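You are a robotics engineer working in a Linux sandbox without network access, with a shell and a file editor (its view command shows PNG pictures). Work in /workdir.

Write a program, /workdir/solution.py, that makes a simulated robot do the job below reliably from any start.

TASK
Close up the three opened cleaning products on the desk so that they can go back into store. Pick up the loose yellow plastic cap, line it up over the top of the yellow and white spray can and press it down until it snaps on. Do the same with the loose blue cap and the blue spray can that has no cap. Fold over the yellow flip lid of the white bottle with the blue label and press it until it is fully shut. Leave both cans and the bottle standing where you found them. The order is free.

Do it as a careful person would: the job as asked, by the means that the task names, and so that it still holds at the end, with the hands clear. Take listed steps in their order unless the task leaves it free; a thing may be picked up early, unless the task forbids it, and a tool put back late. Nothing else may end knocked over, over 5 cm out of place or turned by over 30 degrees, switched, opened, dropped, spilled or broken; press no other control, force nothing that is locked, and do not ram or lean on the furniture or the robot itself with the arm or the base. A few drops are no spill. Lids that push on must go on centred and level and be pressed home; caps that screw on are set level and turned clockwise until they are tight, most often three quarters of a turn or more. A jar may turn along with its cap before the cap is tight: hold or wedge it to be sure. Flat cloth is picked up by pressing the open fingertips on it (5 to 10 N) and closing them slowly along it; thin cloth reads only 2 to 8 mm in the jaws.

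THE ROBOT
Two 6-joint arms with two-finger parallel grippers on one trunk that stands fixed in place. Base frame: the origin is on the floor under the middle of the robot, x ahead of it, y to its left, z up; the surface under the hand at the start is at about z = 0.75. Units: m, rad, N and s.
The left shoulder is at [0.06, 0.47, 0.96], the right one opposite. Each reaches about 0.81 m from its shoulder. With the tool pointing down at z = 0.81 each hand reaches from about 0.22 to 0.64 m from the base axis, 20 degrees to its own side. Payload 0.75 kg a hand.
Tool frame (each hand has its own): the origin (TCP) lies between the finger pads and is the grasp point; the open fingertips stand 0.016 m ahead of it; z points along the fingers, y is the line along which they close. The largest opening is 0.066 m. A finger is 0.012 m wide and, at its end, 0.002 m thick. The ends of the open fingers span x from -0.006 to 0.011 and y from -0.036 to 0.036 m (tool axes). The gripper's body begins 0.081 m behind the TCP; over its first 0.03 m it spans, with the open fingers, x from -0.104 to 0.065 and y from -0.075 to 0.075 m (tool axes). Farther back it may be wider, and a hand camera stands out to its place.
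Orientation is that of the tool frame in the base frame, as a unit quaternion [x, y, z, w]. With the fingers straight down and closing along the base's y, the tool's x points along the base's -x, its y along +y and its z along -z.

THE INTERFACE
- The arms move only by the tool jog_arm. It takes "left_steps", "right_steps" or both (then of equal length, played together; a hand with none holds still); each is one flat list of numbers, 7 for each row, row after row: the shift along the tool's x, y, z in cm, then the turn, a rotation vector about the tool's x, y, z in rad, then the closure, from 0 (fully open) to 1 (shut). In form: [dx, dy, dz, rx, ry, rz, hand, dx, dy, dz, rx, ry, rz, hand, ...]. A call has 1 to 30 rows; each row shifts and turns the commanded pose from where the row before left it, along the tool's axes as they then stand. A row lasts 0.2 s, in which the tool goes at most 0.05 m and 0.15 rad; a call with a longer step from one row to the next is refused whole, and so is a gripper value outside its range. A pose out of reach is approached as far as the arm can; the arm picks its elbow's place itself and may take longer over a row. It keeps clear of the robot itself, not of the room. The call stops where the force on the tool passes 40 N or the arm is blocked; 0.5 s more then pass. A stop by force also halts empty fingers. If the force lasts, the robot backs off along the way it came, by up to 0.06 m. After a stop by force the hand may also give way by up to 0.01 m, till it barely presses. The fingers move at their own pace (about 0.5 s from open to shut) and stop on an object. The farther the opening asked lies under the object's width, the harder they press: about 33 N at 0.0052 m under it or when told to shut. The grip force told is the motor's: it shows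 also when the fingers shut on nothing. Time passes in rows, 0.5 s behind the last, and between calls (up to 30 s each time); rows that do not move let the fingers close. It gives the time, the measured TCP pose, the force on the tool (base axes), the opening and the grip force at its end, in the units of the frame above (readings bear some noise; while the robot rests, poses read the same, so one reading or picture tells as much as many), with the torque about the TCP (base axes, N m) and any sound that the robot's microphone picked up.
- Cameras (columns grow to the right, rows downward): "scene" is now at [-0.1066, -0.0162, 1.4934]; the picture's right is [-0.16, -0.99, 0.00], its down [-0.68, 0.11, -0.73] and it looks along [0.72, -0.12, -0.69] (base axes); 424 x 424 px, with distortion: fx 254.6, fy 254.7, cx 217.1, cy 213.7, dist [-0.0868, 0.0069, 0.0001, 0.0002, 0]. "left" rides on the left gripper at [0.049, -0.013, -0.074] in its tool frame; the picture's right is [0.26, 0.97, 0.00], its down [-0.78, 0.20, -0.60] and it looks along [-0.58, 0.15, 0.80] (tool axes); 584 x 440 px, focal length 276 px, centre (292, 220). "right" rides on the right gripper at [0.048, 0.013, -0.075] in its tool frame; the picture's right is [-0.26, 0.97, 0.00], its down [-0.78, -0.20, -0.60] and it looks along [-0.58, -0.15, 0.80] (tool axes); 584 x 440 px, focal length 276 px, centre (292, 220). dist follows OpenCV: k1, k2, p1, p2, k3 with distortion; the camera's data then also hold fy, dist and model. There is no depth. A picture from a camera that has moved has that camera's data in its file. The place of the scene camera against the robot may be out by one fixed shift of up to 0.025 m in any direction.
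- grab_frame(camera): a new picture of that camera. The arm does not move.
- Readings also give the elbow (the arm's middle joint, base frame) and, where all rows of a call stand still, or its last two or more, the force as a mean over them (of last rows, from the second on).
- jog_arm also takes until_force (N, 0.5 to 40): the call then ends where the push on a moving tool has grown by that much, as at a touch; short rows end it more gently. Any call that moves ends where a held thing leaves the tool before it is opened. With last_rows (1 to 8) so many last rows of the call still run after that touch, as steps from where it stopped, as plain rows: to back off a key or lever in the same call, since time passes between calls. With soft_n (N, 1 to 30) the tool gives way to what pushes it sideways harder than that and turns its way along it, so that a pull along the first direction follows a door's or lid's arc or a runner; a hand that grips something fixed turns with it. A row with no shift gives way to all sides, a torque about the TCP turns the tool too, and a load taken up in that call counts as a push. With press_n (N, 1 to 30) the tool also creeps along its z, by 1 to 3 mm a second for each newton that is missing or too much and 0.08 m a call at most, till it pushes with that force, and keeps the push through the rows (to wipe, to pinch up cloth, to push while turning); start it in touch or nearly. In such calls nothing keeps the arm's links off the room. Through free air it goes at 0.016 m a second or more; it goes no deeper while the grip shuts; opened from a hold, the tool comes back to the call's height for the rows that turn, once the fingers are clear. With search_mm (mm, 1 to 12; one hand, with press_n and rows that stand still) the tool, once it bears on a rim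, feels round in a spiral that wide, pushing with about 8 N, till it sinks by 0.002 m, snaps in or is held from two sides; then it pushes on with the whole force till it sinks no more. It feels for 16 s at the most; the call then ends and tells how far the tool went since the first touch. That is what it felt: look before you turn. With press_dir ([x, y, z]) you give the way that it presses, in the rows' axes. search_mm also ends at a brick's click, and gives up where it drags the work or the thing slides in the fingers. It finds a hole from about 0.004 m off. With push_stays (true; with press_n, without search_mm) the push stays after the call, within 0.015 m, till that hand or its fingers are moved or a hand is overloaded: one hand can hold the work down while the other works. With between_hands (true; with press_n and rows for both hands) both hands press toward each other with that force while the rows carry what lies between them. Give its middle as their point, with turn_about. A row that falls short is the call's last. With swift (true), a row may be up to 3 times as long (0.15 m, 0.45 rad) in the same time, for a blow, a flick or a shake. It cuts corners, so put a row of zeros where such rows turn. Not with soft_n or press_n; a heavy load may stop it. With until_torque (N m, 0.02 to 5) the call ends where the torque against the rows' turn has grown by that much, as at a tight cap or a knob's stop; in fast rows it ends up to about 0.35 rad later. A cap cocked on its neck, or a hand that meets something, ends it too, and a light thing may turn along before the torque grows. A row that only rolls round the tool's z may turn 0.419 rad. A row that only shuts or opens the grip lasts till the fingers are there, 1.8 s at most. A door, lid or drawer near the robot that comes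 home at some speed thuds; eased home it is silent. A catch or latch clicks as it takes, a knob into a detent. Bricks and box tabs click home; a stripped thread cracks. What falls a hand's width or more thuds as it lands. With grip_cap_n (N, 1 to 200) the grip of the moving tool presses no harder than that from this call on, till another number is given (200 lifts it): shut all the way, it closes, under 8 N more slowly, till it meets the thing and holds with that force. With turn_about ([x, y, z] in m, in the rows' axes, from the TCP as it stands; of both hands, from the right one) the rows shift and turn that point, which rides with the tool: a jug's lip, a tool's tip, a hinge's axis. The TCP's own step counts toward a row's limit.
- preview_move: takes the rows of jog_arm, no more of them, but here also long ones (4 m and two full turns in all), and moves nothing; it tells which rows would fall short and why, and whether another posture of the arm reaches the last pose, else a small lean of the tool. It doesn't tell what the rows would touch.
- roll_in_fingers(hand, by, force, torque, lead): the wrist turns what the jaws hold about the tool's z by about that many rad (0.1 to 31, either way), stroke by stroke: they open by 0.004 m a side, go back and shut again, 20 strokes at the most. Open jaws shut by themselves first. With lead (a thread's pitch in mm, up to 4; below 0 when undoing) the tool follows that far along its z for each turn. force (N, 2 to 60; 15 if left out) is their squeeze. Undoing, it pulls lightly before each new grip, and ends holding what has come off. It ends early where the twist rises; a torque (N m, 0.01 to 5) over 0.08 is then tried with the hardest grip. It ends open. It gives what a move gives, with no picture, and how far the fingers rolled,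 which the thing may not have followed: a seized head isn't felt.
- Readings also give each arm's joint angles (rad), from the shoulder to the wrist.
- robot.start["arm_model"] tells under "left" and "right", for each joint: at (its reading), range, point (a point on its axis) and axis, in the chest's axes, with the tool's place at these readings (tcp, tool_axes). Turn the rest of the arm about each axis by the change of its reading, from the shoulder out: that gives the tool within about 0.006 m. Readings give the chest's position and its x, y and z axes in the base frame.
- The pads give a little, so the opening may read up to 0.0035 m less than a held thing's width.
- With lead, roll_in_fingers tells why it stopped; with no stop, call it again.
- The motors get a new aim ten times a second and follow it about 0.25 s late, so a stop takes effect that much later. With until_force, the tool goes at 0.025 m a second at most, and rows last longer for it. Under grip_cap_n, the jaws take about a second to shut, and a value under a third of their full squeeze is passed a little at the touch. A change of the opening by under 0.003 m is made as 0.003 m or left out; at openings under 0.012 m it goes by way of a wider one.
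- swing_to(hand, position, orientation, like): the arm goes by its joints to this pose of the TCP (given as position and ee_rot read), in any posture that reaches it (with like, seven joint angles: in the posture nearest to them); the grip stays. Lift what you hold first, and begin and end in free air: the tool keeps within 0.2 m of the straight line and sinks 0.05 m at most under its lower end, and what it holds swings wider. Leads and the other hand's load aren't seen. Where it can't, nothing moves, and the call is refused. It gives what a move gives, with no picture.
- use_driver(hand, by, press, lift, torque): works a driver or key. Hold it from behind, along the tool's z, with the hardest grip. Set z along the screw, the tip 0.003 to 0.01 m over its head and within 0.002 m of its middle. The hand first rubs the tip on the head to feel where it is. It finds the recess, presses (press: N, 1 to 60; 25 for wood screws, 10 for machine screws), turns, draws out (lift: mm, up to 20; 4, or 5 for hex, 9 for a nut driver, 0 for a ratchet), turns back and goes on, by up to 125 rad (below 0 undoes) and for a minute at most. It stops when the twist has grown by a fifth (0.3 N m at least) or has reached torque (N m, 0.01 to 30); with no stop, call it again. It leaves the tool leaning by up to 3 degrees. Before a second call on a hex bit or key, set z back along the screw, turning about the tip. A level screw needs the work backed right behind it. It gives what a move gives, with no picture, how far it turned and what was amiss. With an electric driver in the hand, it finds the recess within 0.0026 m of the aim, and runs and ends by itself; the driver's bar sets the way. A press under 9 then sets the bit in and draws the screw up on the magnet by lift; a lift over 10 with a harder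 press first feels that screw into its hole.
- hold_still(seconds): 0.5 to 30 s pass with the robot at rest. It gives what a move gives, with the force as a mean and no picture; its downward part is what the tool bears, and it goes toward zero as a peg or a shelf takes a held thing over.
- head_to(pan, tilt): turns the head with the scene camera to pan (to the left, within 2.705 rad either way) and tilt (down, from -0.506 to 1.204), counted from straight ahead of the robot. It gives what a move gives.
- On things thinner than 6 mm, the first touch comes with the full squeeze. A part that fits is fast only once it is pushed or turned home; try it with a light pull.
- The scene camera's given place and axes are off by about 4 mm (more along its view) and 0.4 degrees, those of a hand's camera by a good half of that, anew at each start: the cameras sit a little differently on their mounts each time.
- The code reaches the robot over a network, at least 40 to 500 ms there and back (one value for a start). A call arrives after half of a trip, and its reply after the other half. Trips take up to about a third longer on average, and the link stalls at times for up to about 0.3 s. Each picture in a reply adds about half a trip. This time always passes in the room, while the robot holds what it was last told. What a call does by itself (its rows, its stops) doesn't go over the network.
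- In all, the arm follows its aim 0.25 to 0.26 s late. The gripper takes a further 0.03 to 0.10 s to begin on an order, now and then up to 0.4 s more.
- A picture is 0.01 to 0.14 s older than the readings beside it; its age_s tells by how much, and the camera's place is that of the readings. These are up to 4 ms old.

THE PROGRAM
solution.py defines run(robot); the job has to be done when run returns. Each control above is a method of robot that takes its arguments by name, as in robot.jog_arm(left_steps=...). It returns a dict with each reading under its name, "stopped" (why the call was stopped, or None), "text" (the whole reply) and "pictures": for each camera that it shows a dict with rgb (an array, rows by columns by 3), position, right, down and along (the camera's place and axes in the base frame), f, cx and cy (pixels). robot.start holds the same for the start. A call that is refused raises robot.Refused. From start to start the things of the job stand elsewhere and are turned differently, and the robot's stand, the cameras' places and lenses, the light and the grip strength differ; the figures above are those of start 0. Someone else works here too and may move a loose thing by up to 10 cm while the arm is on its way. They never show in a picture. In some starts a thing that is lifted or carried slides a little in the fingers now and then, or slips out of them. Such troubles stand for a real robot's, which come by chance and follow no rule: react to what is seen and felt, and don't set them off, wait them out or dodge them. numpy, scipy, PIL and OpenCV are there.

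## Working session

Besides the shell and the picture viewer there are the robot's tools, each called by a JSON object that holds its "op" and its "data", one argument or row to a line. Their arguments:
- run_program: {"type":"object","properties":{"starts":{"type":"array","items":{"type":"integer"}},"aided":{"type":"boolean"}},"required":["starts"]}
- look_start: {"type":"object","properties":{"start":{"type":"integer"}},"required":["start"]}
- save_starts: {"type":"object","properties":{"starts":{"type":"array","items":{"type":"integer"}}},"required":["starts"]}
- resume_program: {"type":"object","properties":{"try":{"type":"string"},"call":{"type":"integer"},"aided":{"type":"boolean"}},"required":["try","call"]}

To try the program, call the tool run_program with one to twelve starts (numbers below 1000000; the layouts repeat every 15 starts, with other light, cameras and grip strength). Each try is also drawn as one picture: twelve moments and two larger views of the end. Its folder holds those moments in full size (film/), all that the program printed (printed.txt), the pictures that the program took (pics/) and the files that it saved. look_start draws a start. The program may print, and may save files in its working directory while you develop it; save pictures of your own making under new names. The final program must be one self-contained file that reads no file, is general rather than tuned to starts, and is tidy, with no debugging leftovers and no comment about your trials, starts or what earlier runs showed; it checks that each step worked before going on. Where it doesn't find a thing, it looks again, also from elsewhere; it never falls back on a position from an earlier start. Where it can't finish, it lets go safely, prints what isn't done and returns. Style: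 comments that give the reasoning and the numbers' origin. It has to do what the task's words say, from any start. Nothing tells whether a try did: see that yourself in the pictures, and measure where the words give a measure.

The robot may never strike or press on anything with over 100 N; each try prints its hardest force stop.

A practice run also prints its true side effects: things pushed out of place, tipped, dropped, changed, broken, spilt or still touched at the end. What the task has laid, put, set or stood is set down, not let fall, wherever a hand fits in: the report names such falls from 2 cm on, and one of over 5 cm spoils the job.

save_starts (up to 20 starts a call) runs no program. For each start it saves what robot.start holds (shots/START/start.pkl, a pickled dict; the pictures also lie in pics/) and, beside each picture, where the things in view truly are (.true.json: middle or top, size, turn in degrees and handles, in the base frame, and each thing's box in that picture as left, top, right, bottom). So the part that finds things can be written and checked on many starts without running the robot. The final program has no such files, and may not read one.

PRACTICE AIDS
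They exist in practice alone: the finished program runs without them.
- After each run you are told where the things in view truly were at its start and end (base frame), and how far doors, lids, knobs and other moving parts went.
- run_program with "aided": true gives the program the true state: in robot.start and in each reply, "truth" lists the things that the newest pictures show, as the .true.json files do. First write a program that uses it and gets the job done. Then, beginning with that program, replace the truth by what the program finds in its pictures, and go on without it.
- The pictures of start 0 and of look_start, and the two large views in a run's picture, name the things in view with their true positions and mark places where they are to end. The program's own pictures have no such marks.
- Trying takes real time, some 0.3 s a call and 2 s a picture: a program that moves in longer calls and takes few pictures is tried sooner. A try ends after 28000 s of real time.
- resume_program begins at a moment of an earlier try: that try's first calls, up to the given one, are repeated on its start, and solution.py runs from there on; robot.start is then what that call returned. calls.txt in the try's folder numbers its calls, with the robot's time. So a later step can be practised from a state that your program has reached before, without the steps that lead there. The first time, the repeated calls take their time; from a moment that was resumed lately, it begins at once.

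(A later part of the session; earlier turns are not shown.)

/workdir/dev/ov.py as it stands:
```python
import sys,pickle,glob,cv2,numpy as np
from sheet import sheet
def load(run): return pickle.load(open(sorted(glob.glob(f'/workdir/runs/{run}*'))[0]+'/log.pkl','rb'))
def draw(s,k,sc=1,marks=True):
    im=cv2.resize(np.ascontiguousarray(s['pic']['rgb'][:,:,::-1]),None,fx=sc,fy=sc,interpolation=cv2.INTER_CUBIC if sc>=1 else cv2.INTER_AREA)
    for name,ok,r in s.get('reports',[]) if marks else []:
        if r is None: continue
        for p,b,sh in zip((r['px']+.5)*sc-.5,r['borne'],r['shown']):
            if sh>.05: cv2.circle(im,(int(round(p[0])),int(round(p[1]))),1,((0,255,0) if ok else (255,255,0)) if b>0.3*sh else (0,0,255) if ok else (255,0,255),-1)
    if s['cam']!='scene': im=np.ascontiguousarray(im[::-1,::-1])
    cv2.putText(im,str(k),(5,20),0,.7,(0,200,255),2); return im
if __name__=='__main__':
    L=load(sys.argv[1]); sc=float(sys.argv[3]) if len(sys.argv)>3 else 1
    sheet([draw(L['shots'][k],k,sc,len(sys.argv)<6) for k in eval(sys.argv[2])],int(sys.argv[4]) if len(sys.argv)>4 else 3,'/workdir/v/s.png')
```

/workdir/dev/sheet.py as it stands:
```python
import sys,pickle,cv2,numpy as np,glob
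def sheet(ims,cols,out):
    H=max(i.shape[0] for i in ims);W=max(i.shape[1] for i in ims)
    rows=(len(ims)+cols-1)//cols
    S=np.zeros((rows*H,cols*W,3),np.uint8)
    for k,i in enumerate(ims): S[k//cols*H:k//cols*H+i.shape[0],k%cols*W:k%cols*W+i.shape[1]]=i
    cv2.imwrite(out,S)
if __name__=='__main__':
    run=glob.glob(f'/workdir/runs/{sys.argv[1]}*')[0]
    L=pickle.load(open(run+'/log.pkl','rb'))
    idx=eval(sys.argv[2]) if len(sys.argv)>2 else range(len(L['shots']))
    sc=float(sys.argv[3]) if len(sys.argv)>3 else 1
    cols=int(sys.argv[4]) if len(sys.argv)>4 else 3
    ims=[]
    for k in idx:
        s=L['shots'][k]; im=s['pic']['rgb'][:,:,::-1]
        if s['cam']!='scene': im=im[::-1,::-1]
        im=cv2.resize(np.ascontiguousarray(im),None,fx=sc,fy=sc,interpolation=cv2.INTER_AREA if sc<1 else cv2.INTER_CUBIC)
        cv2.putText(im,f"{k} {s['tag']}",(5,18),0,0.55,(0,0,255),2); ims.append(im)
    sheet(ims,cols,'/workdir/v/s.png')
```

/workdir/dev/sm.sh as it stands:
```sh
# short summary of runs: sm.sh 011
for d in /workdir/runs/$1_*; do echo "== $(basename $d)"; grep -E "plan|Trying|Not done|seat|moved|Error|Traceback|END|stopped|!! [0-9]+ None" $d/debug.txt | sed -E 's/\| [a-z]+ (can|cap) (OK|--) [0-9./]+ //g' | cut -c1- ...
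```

```bash
cd /workdir; for s in 1 9; do echo == $s; grep -E "look|plan|Trying|grasp|!!|tcp" runs/012_start$s/debug.txt | sed -E 's/\| (bottle|[a-z]+ can) OK [0-9./]+ //g' | cut -c1-200 | sed -n '12,50p'; done
```

```text
== 1
        tcp [ 339.7  220.5 1034.2] dq [-0.1 -0.3 -0.3  0.3  3.7 -3. ] bottle[328.4 129.2 752.7] tilt 0.0
[21 p5 t35] plan 7.31 right [  25. -180.   45.]
[25 p6 t46] look right yellow can OK 1.00/1.00/0.91
        tcp [ 385.4 -177.6 1072.1] dq [-0.2 -0.3  0.1 -1.6 -1.  -0.4] yellow can[478.8 -68.7 752.9] tilt 0.0
[27 p7 t52] look right yellow cap OK 0.86/0.94/0.94 | blue cap -- 0.13/0.65/0.65
        tcp [ 375.7 -131.4 1069.8] dq [ 1.5 -0.1 -0.  -2.8 -1.4  5.4] yellow cap[215.1  -9.3 752.5] tilt 0.0
[30 p8 t57] look right yellow cap OK 0.53/0.74/0.74 | yellow cap moved OK 
        tcp [212.  -13.6 831.4] dq [ 1.5 -0.1 -0.  -2.9 -1.3  5.5] yellow cap[220.3 -13.8 752.5] tilt 0.0
[38 p9 t64] look right yellow cap OK 0.54/0.97/0.97
        tcp [218.6 -15.7 786.8] dq [ 1.5 -0.  -0.1 -2.9 -1.4  5.5] yellow cap[221.  -13.8 752.4] tilt 0.0
[44 p9 t71] grasp [-0.9  0.6  2.2] [-0.   0.1  0.3] polish[487. -68. 847.] freshener[ 341. -255.  847.] flip[340. 130. 960.]a-0.0 cap[220. -10. 776.] cream[340. 130. 853.] cap[ 220. -230.  776.]
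[47 p10 t74] look right yellow cap OK 1.00/0.95/0.95
        tcp [214.7 -14.6 823.6] dq [ 1.5 -0.  -0.1 -2.9 -1.4  5.5] yellow cap[217.8 -15.2 787. ] tilt 0.8
[50 p11 t84] look right yellow cap OK 1.00/0.97/0.97 | yellow can OK 0.78/0.95/0.69
        tcp [ 531.8 -270.1 1068.6] dq [ 1.4 -0.1 -0.1 -3.  -1.4  5. ] yellow cap[ 527.9 -272.5 1031.1] tilt 0.6 yellow can[485.6 -65.3 752.3] tilt 0.0
[54 p12 t90] look right yellow cap OK 1.00/1.00/1.00 | yellow can -- 0.08/0.00/0.29 | yellow can -- 0.09/1.00/1.00
        tcp [ 487.4  -62.1 1012. ] dq [ 1.4 -0.1 -0.1 -3.  -1.4  5.1] yellow cap[483.5 -64.7 974.2] tilt 0.5 yellow can[485.3 -65.3 752.5] tilt 0.0
Trying again: the yellow cap or its can is out of sight
[55 p13 t90] look right yellow cap OK 1.00/1.00/1.00 | yellow can -- 0.09/0.00/0.61
        tcp [ 487.6  -62.  1013.8] dq [ 1.5 -0.1 -0.1 -3.  -1.4  5.2] yellow cap[483.6 -64.6 975.8] tilt 0.6
[58 p14 t96] look right yellow cap OK 1.00/0.87/0.87 | yellow can OK 0.77/1.00/0.80
        tcp [ 533.4 -266.4 1069.3] dq [ 1.4 -0.1 -0.1 -3.  -1.4  5.1] yellow cap[ 529.1 -269.2 1031. ] tilt 0.8 yellow can[485.3 -65.4 752.6] tilt 0.0
[68 p15 t106] look right yellow cap OK 1.00/0.94/0.94 | yellow can -- 0.07/0.00/0.33 | yellow can -- 0.16/0.00/0.36 | yellow can -- 0.05/0.00/1.00
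        tcp [ 488.1  -61.9 1010.6] dq [ 1.4 -0.1 -0.1 -3.  -1.3  5.1] yellow cap[484.  -64.7 972. ] tilt 0.7 yellow can[485.3 -65.4 752.6] tilt 0.0
Trying again: the yellow cap or its can is out of sight
[69 p16 t106] look right yellow cap OK 1.00/0.92/0.92 | yellow can -- 0.08/0.00/0.00
        tcp [ 488.2  -62.2 1009.9] dq [ 1.4 -0.1 -0.1 -3.  -1.3  5.1] yellow cap[484.1 -65.  971.2] tilt 0.7
[72 p17 t112] look right yellow cap OK 1.00/0.92/0.92 | yellow can OK 0.77/1.00/0.84
        tcp [ 537.1 -261.8 1069.6] dq [ 1.5 -0.1 -0.1 -3.  -1.3  5.2] yellow cap[ 532.6 -265.1 1030.8] tilt 0.8 yellow can[485.  -65.5 752.8] tilt 0.0
[82 p18 t121] look right yellow cap OK 1.00/0.89/0.89 | yellow can -- 0.09/1.00/0.62 | yellow can -- 0.11/1.00/1.00
        tcp [ 488.2  -61.5 1008.8] dq [ 1.5 -0.1 -0.1 -3.  -1.3  5.2] yellow cap[483.7 -64.5 969.8] tilt 0.8 yellow can[485.  -65.5 752.8] tilt 0.0
Trying again: the yellow cap or its can is out of sight
[83 p19 t121] look right yellow cap OK 1.00/0.92/0.92 | yellow can -- 0.09/1.00/0.37
        tcp [ 488.   -61.4 1009.3] dq [ 1.5 -0.1 -0.1 -3.  -1.3  5.2] yellow cap[483.5 -64.4 970.2] tilt 0.8
[86 p20 t126] look right yellow cap OK 1.00/0.92/0.92 | yellow can OK 0.78/1.00/0.86
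        tcp [ 536.  -262.  1069.4] dq [ 1.5 -0.1 -0.1 -3.  -1.2  5.2] yellow cap[ 531.5 -265.5 1030.3] tilt 0.6 yellow can[484.9 -65.6 752.8] tilt 0.0
[91 p21 t132] look right yellow cap OK 1.00/0.81/0.81 | yellow can -- 0.07/0.00/0.33 | yellow can -- 0.16/0.00/0.36 | yellow can -- 0.06/0.00/0.20
        tcp [ 488.   -61.3 1013.7] dq [ 1.5 -0.1 -0.1 -3.  -1.2  5.2] yellow cap[484.2 -64.7 974.4] tilt 0.5 yellow can[485.  -65.5 752.9] tilt 0.0
Trying again: the yellow cap or its can is out of sight
== 9
        tcp [ 351.6  226.4 1031.8] dq [ 0.2  0.1 -0.2 -1.3  0.2  0.4] bottle[340.2 131.8 749.9] tilt nan
[20 p5 t41] plan 3.7 left [  20. -180.  -45.]
[23 p6 t49] look left yellow can OK 0.99/1.00/0.94 | blue can -- 0.27/1.00/1.00 | blue cap -- 0.17/1.00/1.00
        tcp [ 361.8  199.3 1072.9] dq [ 0.2  0.1 -0.2 -1.3  0.3  0.3] yellow can[454.3  92.1 750.2] tilt 0.0
[25 p7 t56] look left yellow cap OK 0.93/0.93/0.93 | bottle -- 0.30/0.76/0.76 | blue cap OK 0.88/1.00/1.00
        tcp [ 342.3   82.5 1069.1] dq [ 0.2 -0.1  0.  -1.2  0.1  0.3] yellow cap[218.4  -8.8 749.9] tilt 0.0
[28 p8 t62] look left yellow cap OK 0.69/0.72/0.72
        tcp [216.7 -12.9 827.5] dq [ 0.2  0.4 -0.5 -1.3  0.2  0.3] yellow cap[221.   -9.3 749.8] tilt 0.0
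[32 p9 t68] look left yellow cap OK 0.55/0.99/0.99
        tcp [220.4 -10.8 790.4] dq [ 0.3  0.6 -0.7 -1.3  0.2  0.4] yellow cap[221.8  -9.5 750.1] tilt 0.0
[37 p9 t75] grasp [ 0.3  0.8 -0.6] [0.  0.1 0.2] polish[454.  91. 847.] freshener[ 330. -170.  847.] flip[340. 130. 960.]a-0.0 cap[220. -10. 776.] cream[340. 130. 853.] cap[ 220. -230.  776.]
[40 p10 t78] look left yellow cap OK 1.00/0.95/0.95
        tcp [220.7  -8.9 826.1] dq [ 0.3  0.6 -0.7 -1.3  0.2  0.4] yellow cap[222.4  -9.  791.7] tilt 0.4
[43 p11 t90] look left yellow cap OK 1.00/1.00/1.00 | blue can -- 0.44/0.94/0.60 | blue cap OK 0.87/0.97/0.97
        tcp [ 284.6   53.8 1069.1] dq [ 0.4  0.4 -0.7 -1.3  0.3  0.5] yellow cap[ 283.4   56.1 1035. ] tilt 0.7 yellow can[455.3  91.  750.7] tilt 0.0
[53 p12 t102] look left yellow cap OK 1.00/1.00/1.00 | yellow can -- 0.10/1.00/0.87 | yellow can -- 0.15/0.00/0.08 | blue can -- 0.09/1.00/0.83
        tcp [ 456.4   87.9 1005.8] dq [ 0.4  0.4 -0.7 -1.3  0.3  0.5] yellow cap[455.   89.3 971.5] tilt 0.5 yellow can[455.2  91.1 750.7] tilt 0.0
Trying again: the yellow cap or its can is out of sight
[54 p13 t102] look left yellow cap OK 1.00/1.00/1.00 | yellow can -- 0.07/1.00/1.00 | blue can -- 0.09/1.00/0.83
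        tcp [ 457.    88.1 1007.4] dq [ 0.4  0.4 -0.7 -1.3  0.3  0.5] yellow cap[455.7  89.4 973.1] tilt 0.6
[57 p14 t112] look left yellow cap OK 1.00/1.00/1.00 | blue cap OK 0.89/1.00/1.00
        tcp [ 289.    48.8 1069.7] dq [ 0.4  0.3 -0.6 -1.3  0.3  0.5] yellow cap[ 288.1   51.  1035.4] tilt 1.1 yellow can[455.   91.1 750.6] tilt 0.0
[67 p15 t124] look left yellow cap OK 1.00/1.00/1.00 | yellow can -- 0.12/0.67/0.80 | yellow can -- 0.24/0.00/1.00 | yellow can -- 0.21/0.00/0.49 | blue can -- 0.12/1.00/1.00
        tcp [ 455.9   88.7 1002.3] dq [ 0.4  0.3 -0.6 -1.3  0.3  0.5] yellow cap[454.3  90.2 967.9] tilt 0.4 yellow can[455.   91.1 750.6] tilt 0.0
Trying again: the yellow cap or its can is out of sight
[68 p16 t124] look left yellow cap OK 1.00/1.00/1.00 | yellow can -- 0.12/0.67/0.80 | blue can -- 0.12/1.00/1.00
        tcp [ 455.4   88.7 1002.5] dq [ 0.4  0.3 -0.6 -1.3  0.3  0.5] yellow cap[453.9  90.1 968. ] tilt 0.4
[71 p17 t132] look left yellow cap OK 1.00/1.00/1.00 | blue cap OK 0.74/0.97/0.97
        tcp [ 291.    45.7 1070. ] dq [ 0.4  0.3 -0.6 -1.3  0.3  0.5] yellow cap[ 290.1   47.5 1035.5] tilt 0.9 yellow can[454.8  91.1 750.5] tilt 0.0
[76 p18 t139] look left yellow cap OK 1.00/1.00/1.00 | yellow can -- 0.11/1.00/1.00 | yellow can -- 0.32/0.00/0.72 | yellow can -- 0.08/0.00/0.46 | blue can -- 0.11/1.00/0.86
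        tcp [ 454.9   89.4 1005.7] dq [ 0.4  0.3 -0.6 -1.3  0.3  0.5] yellow cap[453.8  91.1 971.2] tilt 0.5 yellow can[454.8  91.1 750.5] tilt 0.0
Trying again: the yellow cap or its can is out of sight
[77 p19 t139] look left yellow cap OK 1.00/0.98/0.98 | yellow can -- 0.12/0.67/0.90 | blue can -- 0.12/1.00/1.00
        tcp [ 454.6   89.6 1005.9] dq [ 0.4  0.3 -0.6 -1.3  0.3  0.5] yellow cap[453.5  91.3 971.3] tilt 0.5
[80 p20 t147] look left yellow cap OK 1.00/1.00/1.00 | blue can -- 0.64/0.85/0.47 | blue cap OK 0.76/1.00/1.00
        tcp [ 291.4   46.6 1068.8] dq [ 0.4  0.3 -0.6 -1.3  0.3  0.6] yellow cap[ 290.3   48.5 1034.2] tilt 0.8 yellow can[454.7  91.1 750.5] tilt 0.0
[85 p21 t154] look left yellow cap OK 1.00/1.00/1.00 | yellow can -- 0.10/1.00/1.00 | yellow can -- 0.17/0.00/0.07 | blue can -- 0.11/1.00/1.00
        tcp [ 455.4   88.7 1005.7] dq [ 0.4  0.3 -0.5 -1.3  0.3  0.6] yellow cap[454.4  90.3 971. ] tilt 0.6 yellow can[454.7  91.1 750.5] tilt 0.0
Trying again: the yellow cap or its can is out of sight
```

```bash
cd /workdir/dev; python ov.py 012_start1 "[7,8,9,10,11,12,13,14,15]" 1 3
```

```text
(no output)
```

View /workdir/v/s.png

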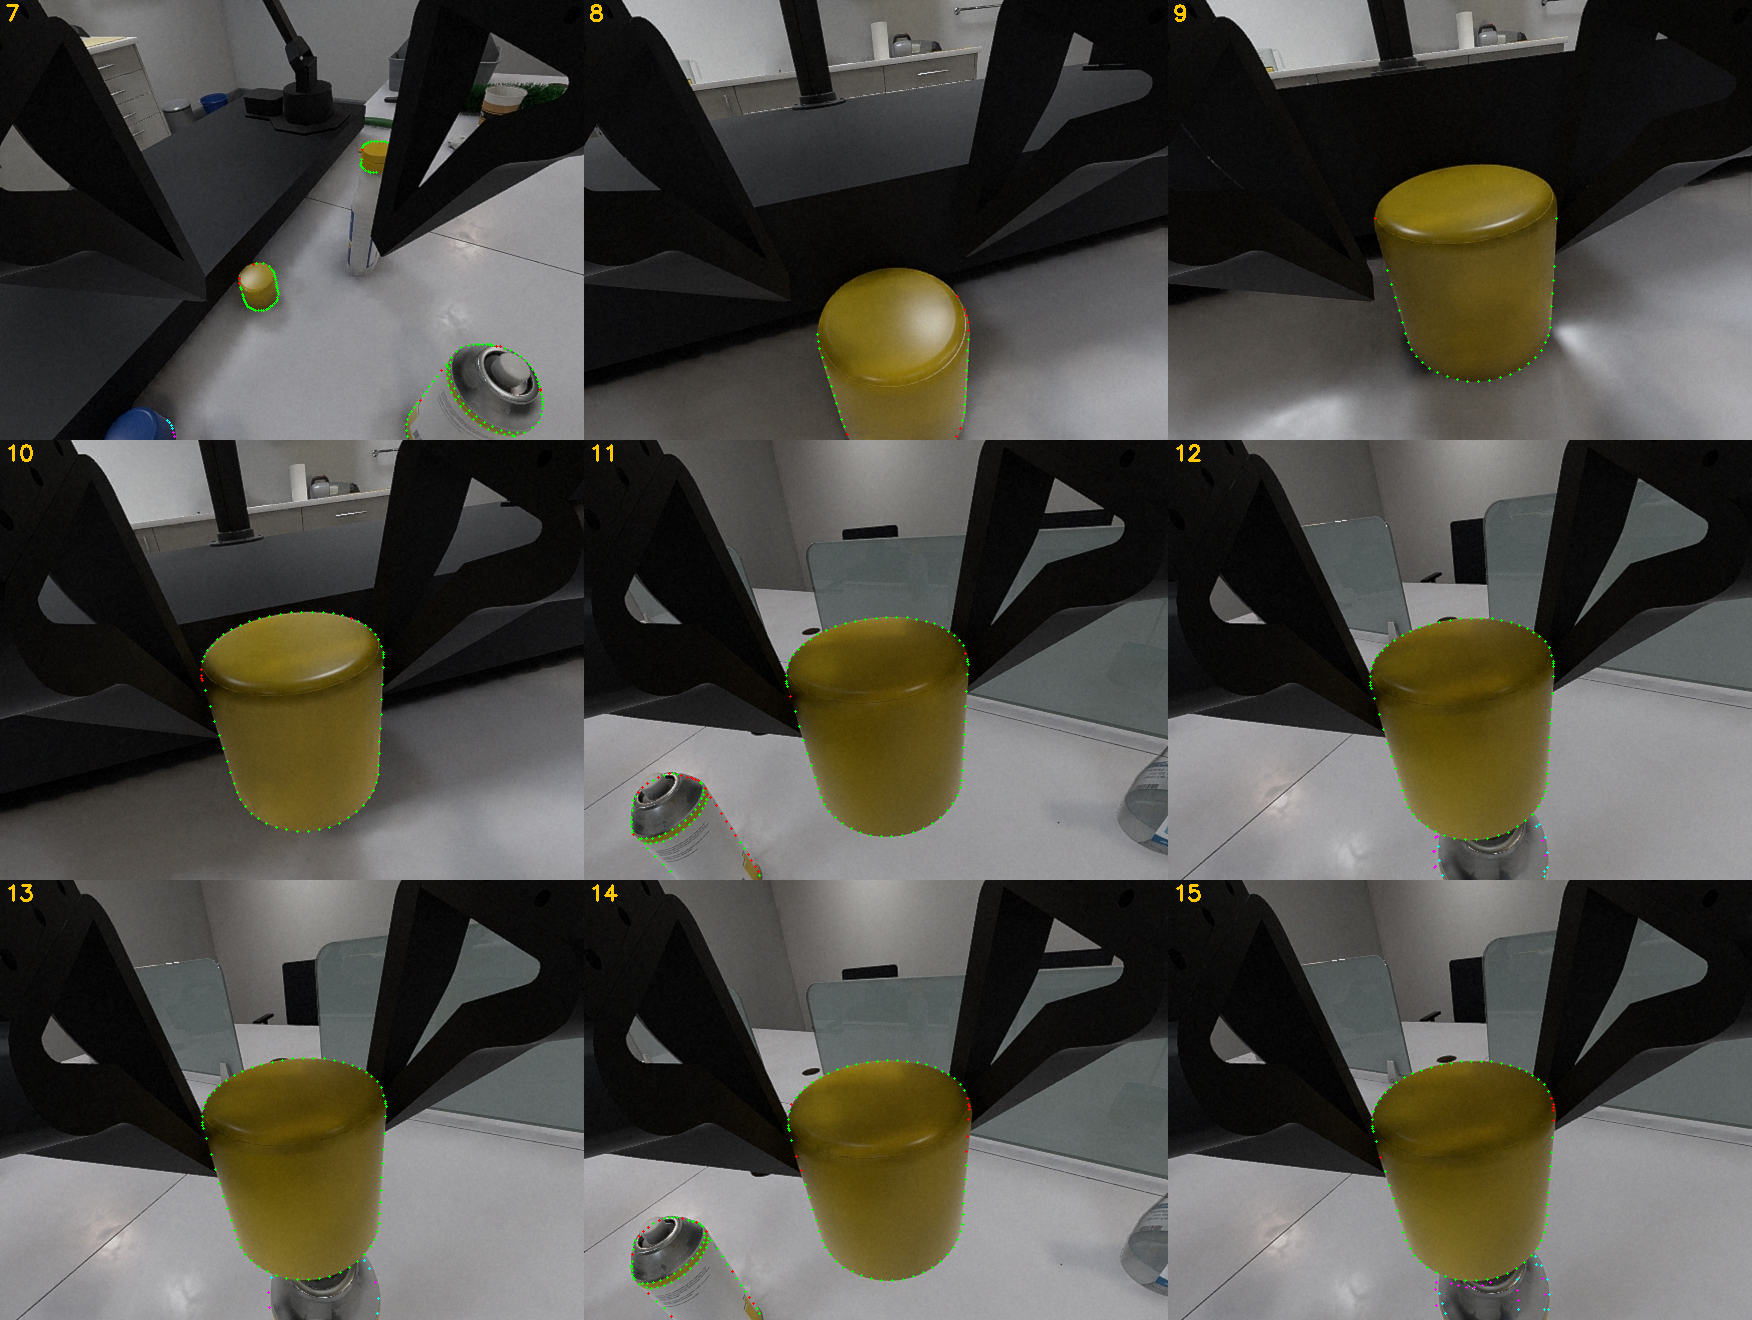

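```bash
cd /workdir; grep -E "look|plan|Trying|grasp|!!|tcp" runs/012_start9/debug.txt | sed -E 's/\| (bottle|[a-z]+ can) OK [0-9./]+ //g' | cut -c1-170 | sed -n '52,64p'; grep -E "look|plan|Trying|survey|!!|tcp" runs/012_start7/debug.txt | cut -c1-200 | sed -n '1,22p'; grep -n "!!" -B8 runs/012_start1/debug.txt | cut -c1-200 | head -24; cd dev; python - <<'EOF'
from ov import *
A=load('012_start9'); B=load('012_start7')
sheet([draw(A['shots'][k],k) for k in (24,25,28)]+[draw(B['shots'][k],k) for k in (1,2,3)],3,'/workdir/v/s.png')
EOF
```

```text
[89 p22 t168] look right blue can OK 1.00/0.93/0.90 | blue cap OK 0.32/0.78/0.78
        tcp [ 237.1 -280.4 1073.2] dq [-0.5 -0.  -0.3 -0.1  1.4  2.9] blue can[ 329.1 -171.2  750.4] tilt 0.0
[92 p23 t179] look right blue cap OK 0.81/0.98/0.98 | yellow can -- 0.19/1.00/0.93 | bottle -- 0.13/0.82/0.82
        tcp [ 431.2 -215.7 1068.2] dq [-0.5 -0.  -0.1 -0.1  0.9  2.9] blue cap[ 218.6 -230.4  750.3] tilt 0.0
[95 p24 t186] look right blue cap -- 0.98/0.59/0.59 | blue cap -- 0.95/0.57/0.57
        tcp [ 215.2 -227.   829.3] dq [-0.5 -0.  -0.1 -0.1  0.9  2.9] blue cap[ 218.6 -230.4  750.3] tilt 0.0
Trying again: the blue cap is out of sight
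[100 p25 t203] plan 8.15 right [  10. -180.   45.]
[102 p26 t209] look right blue can OK 1.00/0.90/0.91 | blue cap OK 0.32/0.76/0.76
        tcp [ 235.7 -276.  1073.2] dq [-0.5 -0.  -0.1 -0.1  1.   2.9] blue can[ 329.3 -170.8  750.2] tilt 0.0
[105 p27 t218] look right blue cap OK 0.82/0.98/0.98 | yellow can -- 0.20/1.00/0.94 | bottle -- 0.14/0.89/0.89
        tcp [ 434.1 -218.7 1068.8] dq [-0.4 -0.  -0.1 -0.1  0.9  3. ] blue cap[ 218.8 -230.6  750.1] tilt 0.0
[108 p28 t226] look right blue cap -- 1.00/0.53/0.53 | blue cap -- 0.89/0.20/0.20 | blue cap -- 0.40/0.30/0.30
[4 p0 t5] survey yellow can OK 1.00/0.74/0.81 | blue can OK 1.00/0.86/0.90 | bottle OK 0.35/0.88/0.88 | yellow cap OK 1.00/0.64/0.64 | blue cap OK 1.00/0.97/0.97
[4 p0 t5] plan 0.06 left [ 15.  -57.3]
[6 p1 t14] look left bottle -- 0.30/0.00/0.00 | bottle -- 0.57/0.40/0.40 | bottle -- 0.30/0.00/0.00 | yellow can OK 1.00/1.00/0.89 | blue can -- 0.27/1.00/0.83 | blue cap OK 1.00/1.00/1.00
        tcp [ 121.2  245.6 1068.9] dq [-0.3  0.2  0.   2.1  1.9 -0.2] bottle[144.2 169.6 748.5] tilt 0.0
[8 p2 t19] look left bottle -- 0.56/0.00/0.00 | bottle -- 0.30/0.50/0.50 | bottle -- 0.55/0.00/0.00 | blue can OK 0.44/0.89/0.87 | blue cap OK 1.00/1.00/1.00
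        tcp [ 167.5  248.2 1067.3] dq [-0.4  0.1  0.   2.2  2.1 -0.3] bottle[143.5 169.5 748.2] tilt 0.0
[10 p3 t23] look left bottle -- 0.63/0.00/0.00 | bottle -- 0.17/0.28/0.28 | bottle -- 0.70/0.00/0.00 | blue cap OK 0.73/0.97/0.97
        tcp [ 212.9  215.8 1069.9] dq [-0.4 -0.1  0.   2.3  2.1 -0.4] bottle[143.5 169.9 748.6] tilt 0.0
Trying again: the bottle is not where it was
[13 p4 t32] survey yellow can OK 1.00/0.69/0.78 | blue can OK 1.00/0.86/0.89 | yellow cap OK 1.00/0.64/0.64 | blue cap OK 1.00/0.97/0.97 | bottle OK 0.54/0.91/0.91
[13 p4 t32] plan 0.06 left [ 15. -62.]
[15 p5 t39] look left bottle -- 0.21/0.00/0.00 | bottle -- 0.43/0.33/0.33 | bottle -- 0.18/0.00/0.00 | yellow can OK 0.83/1.00/0.94 | blue can OK 0.37/1.00/0.87 | blue cap OK 1.00/1.00/1.00
        tcp [ 115.4  247.  1067.7] dq [-0.5 -0.1  0.   2.3  2.2 -0.4] bottle[142.  169.3 748.8] tilt 0.0
[17 p6 t45] look left bottle -- 0.30/0.00/0.00 | bottle -- 0.42/0.38/0.38 | bottle -- 0.30/0.00/0.00 | blue can OK 0.32/0.87/0.84 | blue cap OK 1.00/1.00/1.00
        tcp [ 170.8  246.1 1066.8] dq [-0.6 -0.2  0.   2.3  2.2 -0.5] bottle[142.5 169.2 748.8] tilt 0.0
[19 p7 t49] look left bottle -- 0.83/0.00/0.00 | bottle -- 0.06/0.73/0.73 | bottle -- 0.86/0.00/0.00 | blue cap OK 0.44/0.99/0.99
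        tcp [ 214.2  209.8 1069.6] dq [-0.6 -0.2  0.1  2.3  2.2 -0.6] bottle[142.6 169.3 748.9] tilt 0.0
Trying again: the bottle is not where it was
[22 p8 t58] survey yellow can OK 1.00/0.67/0.79 | blue can OK 1.00/0.86/0.90 | yellow cap OK 1.00/0.66/0.66 | blue cap OK 1.00/0.97/0.97 | bottle OK 1.00/1.00/1.00
[22 p8 t58] plan 0.09 left [ 15. -45.]
[24 p9 t64] look left bottle OK 0.90/0.87/0.87 | yellow can OK 0.84/1.00/0.94 | blue can OK 1.00/0.94/0.98 | yellow cap -- 1.00/0.00/0.00 | blue cap OK 0.72/1.00/1.00
        tcp [ 155.   471.9 1069.3] dq [-1.  -0.4  0.1  2.1  2.3 -1.3] bottle[208.3 402.4 750. ] tilt 0.0
11-        tcp [ 350.2  127.4 1052.7] dq [ 0.   0.1 -0.   0.5  3.1 -3.2] bottle[328.9 126.9 748.7] tilt 0.0
12-[11 p3 t24] lid [ 32.9   0.1  15.9 -33.1   0.1  15.7] 110.0 polish[487. -68. 847.] freshener[ 341. -255.  847.] flip[370. 130. 974.]a110.0 cream[340. 130. 853.] cap[220. -10. 776.] cap[ 220. -230. 
13-[13 p4 t26] look left bottle OK 0.89/0.92/0.92 | yellow can OK 0.33/1.00/0.92 | blue can OK 1.00/1.00/0.97 | yellow cap OK 0.55/0.91/0.91 | blue cap OK 0.70/1.00/1.00
14-        tcp [ 314.6  123.4 1002.7] dq [-0.1 -0.1 -0.4  0.5  3.7 -3.2] bottle[328.5 128.2 752.1] tilt 0.0
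15-[13 p4 t26] lid [ -0.8  -0.7  25.7 -66.8  -1.   26.5] 69.0 polish[487. -68. 847.] freshener[ 341. -255.  847.] flip[356. 130. 977.]a67.2 cream[340. 130. 853.] cap[220. -10. 776.] cap[ 220. -230.  7
16-[14 p4 t29] lid [-24.4   0.9  16.4 -90.4   0.5  16.3] 69.0 polish[487. -68. 847.] freshener[ 341. -255.  847.] flip[341. 130. 966.]a15.1 cream[340. 130. 853.] cap[220. -10. 776.] cap[ 220. -230.  7
17-[15 p4 t30] press [-0.1  0.9  6.7] beyond 0.8 [11.6, -13.1, 2.4]  [8.5] [0, 0, 0, 0, 0]
18-[16 p4 t31] press [-0.8 -0.1  6.3] beyond 3.5 [-7.6, 11.4, -3.3]  [8.4] [0, 0, 0, 0, 0]
19:   !! 17 click None
--
63-Not done: the yellow cap is not on
64-[91 p21 t132] plan 7.17 right [  10. -180.   30.]
65-[94 p22 t141] look right yellow cap -- 1.00/0.41/0.41 | yellow cap OK 1.00/0.99/0.99 | blue can OK 0.74/0.96/0.92 | yellow can -- 0.24/1.00/1.00 | yellow cap moved OK 
66-        tcp [ 370.8 -429.3 1075.7] dq [ 1.6 -0.2  0.1 -3.1 -1.4  5.3] yellow cap[ 362.4 -433.9 1030.4] tilt 3.4 blue can[ 340.1 -255.1  752.9] tilt 0.0
67-[97 p23 t152] look right yellow cap OK 1.00/0.80/0.80 | blue cap -- 0.25/0.06/0.06 | blue cap -- 0.15/0.28/0.28 | blue can OK 1.00/0.86/0.86
68-        tcp [ 424.2 -317.2 1071.1] dq [ 1.6 -0.1  0.  -3.2 -1.5  5.4] yellow cap[ 431.3 -312.1 1024.3] tilt 3.2 blue cap[ 219.  -230.6  752.5] tilt 0.0
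69-[100 p24 t166] look right yellow cap OK 1.00/0.82/0.82 | blue cap OK 0.67/0.82/0.82 | yellow can OK 0.86/1.00/0.99 | bottle OK 0.43/0.96/0.96
70-        tcp [ 429.1 -132.  1069.2] dq [ 1.7  0.   0.  -3.3 -1.6  5.6] yellow cap[ 435.  -137.6 1021.6] tilt 2.7 blue cap[ 220.4 -230.9  751.4] tilt 0.0
71:   !! 102 None stopped in row 9 (right hand): the force on the tool passed its limit at 40 N (the readings are from after the stop); the commanded pose is now the measured one
--
96-        true polish[487. -68. 847.] freshener[ 341. -255.  847.] flip[340. 130. 960.]a-0.0 cap[ 271. -521. 1104.]t3
97-[134 p33 t267] plan 8.23 right [  10. -180.   30.]
98-[136 p34 t271] look right yellow cap -- 1.00/0.18/0.18 | yellow cap OK 1.00/0.89/0.89 | blue can OK 0.76/0.96/0.95 | yellow can -- 0.22/1.00/0.94 | yellow cap moved OK 
99-        tcp [ 374.9 -423.3 1072.3] dq [ 2.1  0.   0.1 -3.5 -1.6  6. ] yellow cap[ 376.6 -422.7 1022.5] tilt 6.9 blue can[ 342.3 -254.1  750.9] tilt 0.0
```

View /workdir/v/s.png

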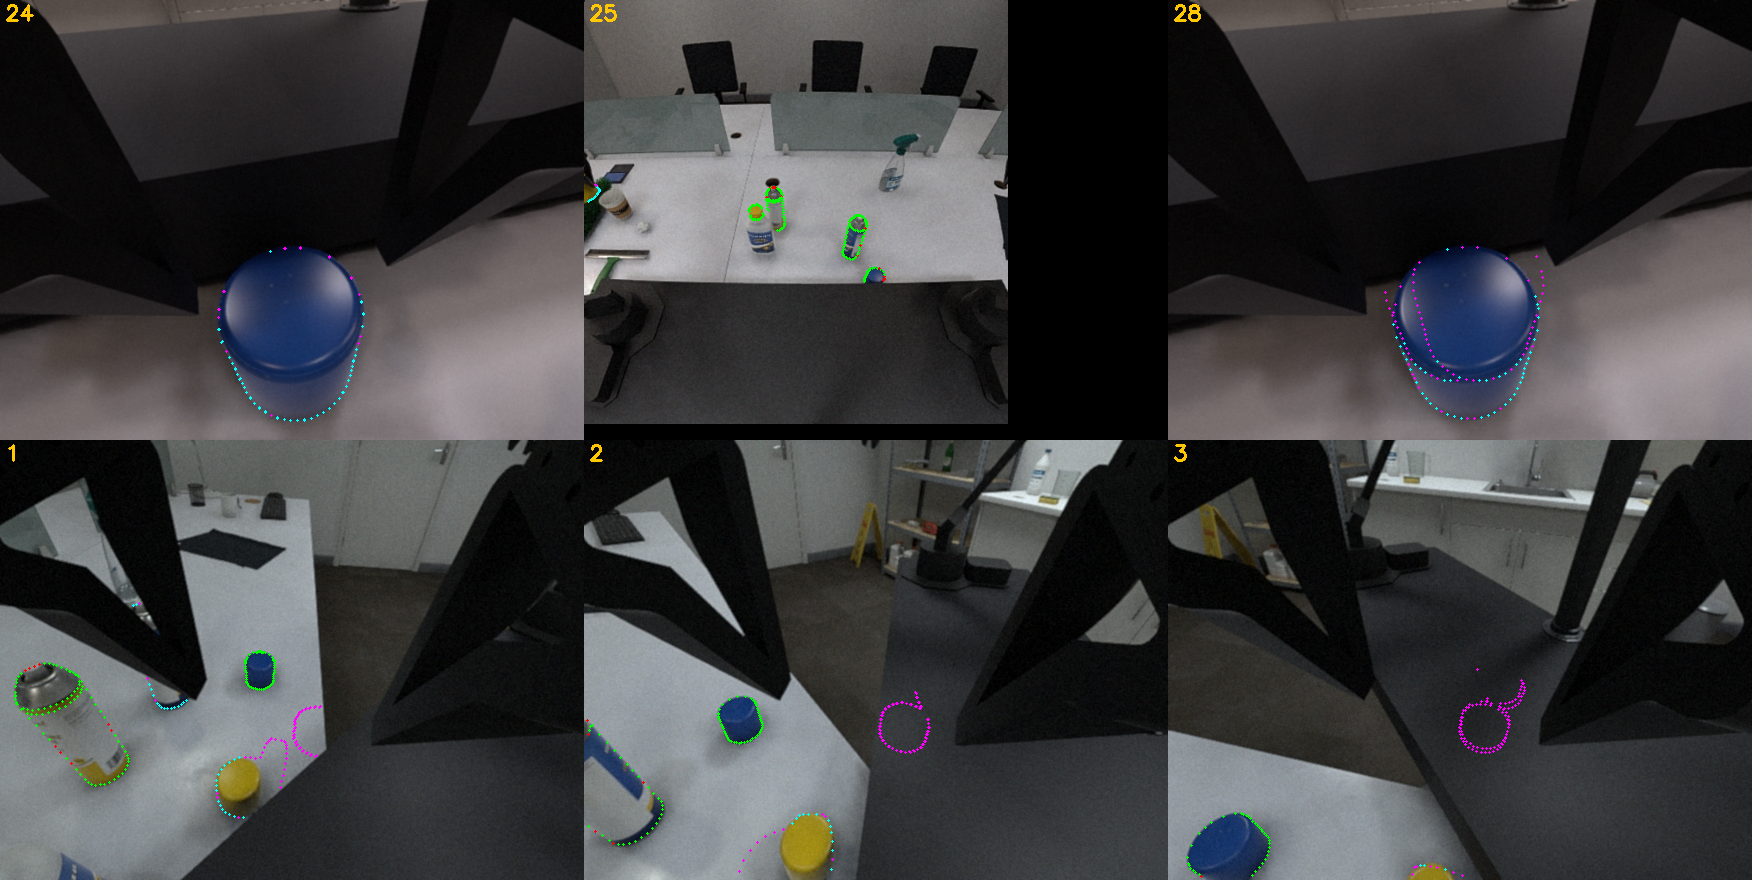

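```bash
cd /workdir; for s in 2 7; do echo == $s; grep -E "press|!!|seat|plan" runs/012_start$s/debug.txt | sed -E 's/polish.*//; s/\[[-0-9.]+\] \[[0-9, ]*\]$//' | cut -c1-130; done; grep -h " seat " runs/011_*/printed.txt | grep "True True\|True False" | sed -E 's/polish.*//' | cut -c1-110; grep -B3 " seat " runs/012_start[27]/debug.txt | grep look | cut -c1-200
```

```text
== 2
[4 p0 t10] plan 0.18 left [ 15.  -90.2]
[16 p4 t35] press [-0.8 -0.5  6.5] beyond -0.3 [14.0, -13.6, 2.7]  
[17 p4 t36] press [0.3 0.2 6.1] beyond 2.2 [2.2, -3.4, 5.9]  
   !! 18 click None
[18 p4 t37] press [1.2 1.4 4.1] beyond 3.2 [-2.2, 2.1, 0.9]  
[22 p5 t42] seat True True [398.9 132.5  -0. ] [ 0.  -0.  -0.4 -1.5] 
[22 p5 t42] plan 0.96 right [ 10. 105.  45.]
[58 p15 t107] press [-0.5 -0.2 10.7] beyond 0.5 [1.9, 0.3, 6.3]  
[59 p15 t108] press [-0.4  0.8  6. ] beyond -1.1 [-4.5, -5.9, 2.9]  
[60 p15 t109] press [0.4 1.  4.2] beyond 0.0 [10.8, 14.7, 5.4]  
[61 p15 t110] press [0.3 0.8 4.2] beyond 2.8 [-0.1, 1.7, 7.7]  
   !! 62 snap None
[62 p15 t111] press [0.2 0.4 3.2] beyond 4.7 [0.8, 3.9, 12.8]  
[67 p16 t118] seat True True [-0.5 -0.8  7.2] [ 4.  -4.4 -0.  -0. ] 
[67 p16 t118] plan 0.23 right [ 15. 150.  30.]
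[116 p26 t198] press [ 0.6  1.  14.3] beyond 4.0 [-11.4, -7.9, -3.5]  [-0.0, -0.0] [0, 0, 0, 0, 0, 0, 0, 0, 0]
[117 p26 t199] press [-0.7  0.3 12.1] beyond 4.8 [-0.3, -0.2, 1.4]  [-0.0, -0.0] [0, 0, 0, 0, 0, 0, 0, 0, 0]
[118 p26 t200] press [ 0.7 -0.9 13.5] beyond 9.2 [-17.4, -7.6, -3.0]  [-0.0, -0.0] [0, 0, 0, 0, 0, 0, 0, 0, 0]
[119 p26 t201] press [ 1.2 -0.6 11.2] beyond 9.6 [-16.4, -8.7, -3.5]  [-0.0, -0.0] [0, 0, 0, 0, 0, 0, 0, 0, 0]
[120 p26 t202] press [-1.8 -0.2  6.1] beyond 7.9 [1.8, 0.1, 5.0]  [-0.0, -0.0] [0, 0, 1, 0, 0, 0, 0, 0, 0]
[121 p26 t203] press [-0.2  0.3  3.2] beyond 8.1 [0.0, 0.6, 5.9]  [-0.0, -0.0] [0, 0, 0, 0, 0, 0, 0, 0, 0]
[122 p26 t204] press [1.  0.2 1.9] beyond 9.7 [7.9, 4.8, 12.3]  [-0.0, -0.0] [0, 1, 0, 0, 0, 0, 0, 0, 0]
   !! 123 snap None
[123 p26 t205] press [0.4 0.9 1. ] beyond 11.7 [2.5, 2.0, 11.9]  [-0.0, -0.0] [0, 1, 0, 0, 0, 0, 0, 0, 0]
[130 p27 t216] seat True True [-0.1  0.2  0.3] [ 0.2 -0.5 -0.  -0. ] 
== 7
[4 p0 t5] plan 0.06 left [ 15.  -57.3]
[13 p4 t32] plan 0.06 left [ 15. -62.]
[22 p8 t58] plan 0.09 left [ 15. -45.]
   !! 35 click None
[35 p12 t78] press [-0.4  0.6  3.7] beyond -1.2 [-0.3, 2.9, 6.9]  
[39 p13 t83] seat True True [210.8 402.6  -0. ] [ 0.  -0.  45.2 -2.3] 
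[39 p13 t83] plan 0.36 left [  15. -105.  -30.]
[50 p18 t106] plan 0.6 left [  20. -180.  -45.]
[82 p27 t161] press [-1.3 -0.7  9.3] beyond -0.5 [2.8, 0.8, 6.6]  
[83 p27 t162] press [1.2 0.3 6.9] beyond 0.1 [1.6, -1.1, 8.7]  
[84 p27 t163] press [1.  0.4 3.8] beyond 0.0 [0.2, 0.0, 6.3]  
[85 p27 t164] press [ 0.7 -0.3  2. ] beyond 1.4 [8.1, -0.7, 14.4]  
   !! 86 snap None
[86 p27 t165] press [ 1.  -0.8  1.1] beyond 3.6 [7.6, -3.7, 17.7]  
[103 p30 t197] seat True True [-0.   1.1  8.5] [-5.9 -1.1 -0.  -0. ] 
[103 p30 t197] plan 0.13 left [ 15.   0. -30.]
[142 p39 t255] press [ 1.2  0.4 10.2] beyond 1.0 [2.4, -3.4, 8.0]  [-0.0, -0.0] [0, 0, 1, 0, 0, 0, 0]
[143 p39 t256] press [-0.4 -0.5  7. ] beyond 0.8 [2.2, -2.1, 7.3]  [-0.0, -0.0] [0, 0, 1, 0, 0, 0, 0]
[144 p39 t257] press [-0.   0.8  3.1] beyond -0.1 [4.0, -4.0, 6.9]  [-0.0, -0.0] [0, 0, 1, 0, 0, 0, 0]
[145 p39 t258] press [ 0.7 -0.3  1.9] beyond 1.6 [6.6, -4.4, 10.9]  [-0.0, -0.0] [0, 0, 0, 0, 0, 0, 0]
[146 p39 t259] press [ 0.9 -0.6  1.6] beyond 4.5 [8.4, -4.1, 14.6]  [-0.0, -0.0] [0, 0, 0, 0, 0, 0, 0]
   !! 147 snap None
[147 p39 t260] press [ 0.3 -1.2  0.6] beyond 6.5 [-0.8, 3.1, 9.8]  [-0.0, -0.0] [0, 1, 1, 0, 0, 0, 0]
[154 p40 t269] seat True True [ 0.3 -0.2 -1.2] [ 0.2  0.2  0.  -0. ] 
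[139 p33 t257] seat True True [ 0.2  0.  -0.1] [-0.4 -0.2  0.   0. ] 
[113 p25 t180] seat True True [ 0.7 -0.  -1.1] [-0.2  0.   0.   0. ] 
[138 p32 t262] seat True True [ 0.7 -0.1 -0.8] [ 0.1  0.  -0.   0. ] 
[116 p19 t184] seat True True [-0.5 -0.8  6.6] [ 3.8 -4.5 -0.   0. ] 
[183 p31 t284] seat True True [0.  0.1 0. ] [-0.  -0.2 -0.   0. ] 
[131 p32 t267] seat True True [ 0.1  0.2 -1.9] [ 0.1  0.2 -0.   0. ] 
[91 p19 t142] seat True True [0.3 0.  0.1] [-0.1 -0.3  0.   0. ] 
[21 p4 t34] seat True True [436.4 131.1  -0. ] [ 0.   0.  -0.1 -1.2] 
[82 p15 t120] seat True True [-0.9 -0.6  7.4] [ 1.  -5.9 -0.  -0. ] 
[129 p25 t240] seat True True [ 0.  -0.1  0.5] [ 0.2 -0.2 -0.   0. ] 
[96 p25 t181] seat True True [-1.   0.2  6.6] [ 0.4 -5.6 -0.  -0. ] 
[142 p36 t251] seat True True [ 0.3  0.1 -1.4] [ 0.1 -0.  -0.  -0. ] 
[82 p17 t156] seat True True [-0.5 -0.7  6.6] [ 3.7 -4.2  0.   0. ] 
runs/012_start2/debug.txt-[22 p5 t42] look left bottle OK 0.52/0.97/0.97 | yellow can OK 0.61/1.00/0.96 | blue can OK 1.00/1.00/0.97 | yellow cap OK 1.00/1.00/1.00 | blue cap OK 0.51/1.00/1.00
runs/012_start2/debug.txt-[67 p16 t118] look right yellow can OK 0.61/1.00/0.98 | yellow cap OK 1.00/0.63/0.63 | blue can OK 0.73/0.95/0.96
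runs/012_start2/debug.txt-[130 p27 t216] look right blue can OK 0.54/1.00/0.97 | blue cap OK 1.00/1.00/1.00 | yellow can OK 0.32/1.00/0.83 | yellow cap -- 0.55/0.12/0.12
runs/012_start7/debug.txt-[39 p13 t83] look left bottle OK 0.52/0.97/0.97 | yellow can OK 0.81/0.98/0.91 | blue can OK 0.68/0.75/0.79 | yellow cap -- 0.75/0.00/0.00 | blue cap -- 0.14/0.21/0.21
runs/012_start7/debug.txt-[103 p30 t197] look left yellow can OK 0.62/1.00/0.90 | yellow cap -- 1.00/0.59/0.59 | yellow cap OK 1.00/0.67/0.67 | blue can OK 0.56/1.00/0.92 | bottle OK 0.37/0.89/0.89
runs/012_start7/debug.txt-[154 p40 t269] look left blue can OK 0.53/1.00/1.00 | blue cap OK 1.00/0.99/0.99 | yellow can OK 0.55/0.87/0.75 | yellow cap -- 0.90/0.06/0.06
```

```bash
cd /workdir/dev; python - <<'EOF'
from ov import *
A=load('012_start2'); B=load('012_start7')
ims=[draw(A['shots'][k],k,2) for k in (16,27,15)]+[draw(B['shots'][k],k,2) for k in (30,40,27)]
sheet([im[330:880,280:880] for im in ims],3,'/workdir/v/s.png')
EOF
```

```text
(no output)
```

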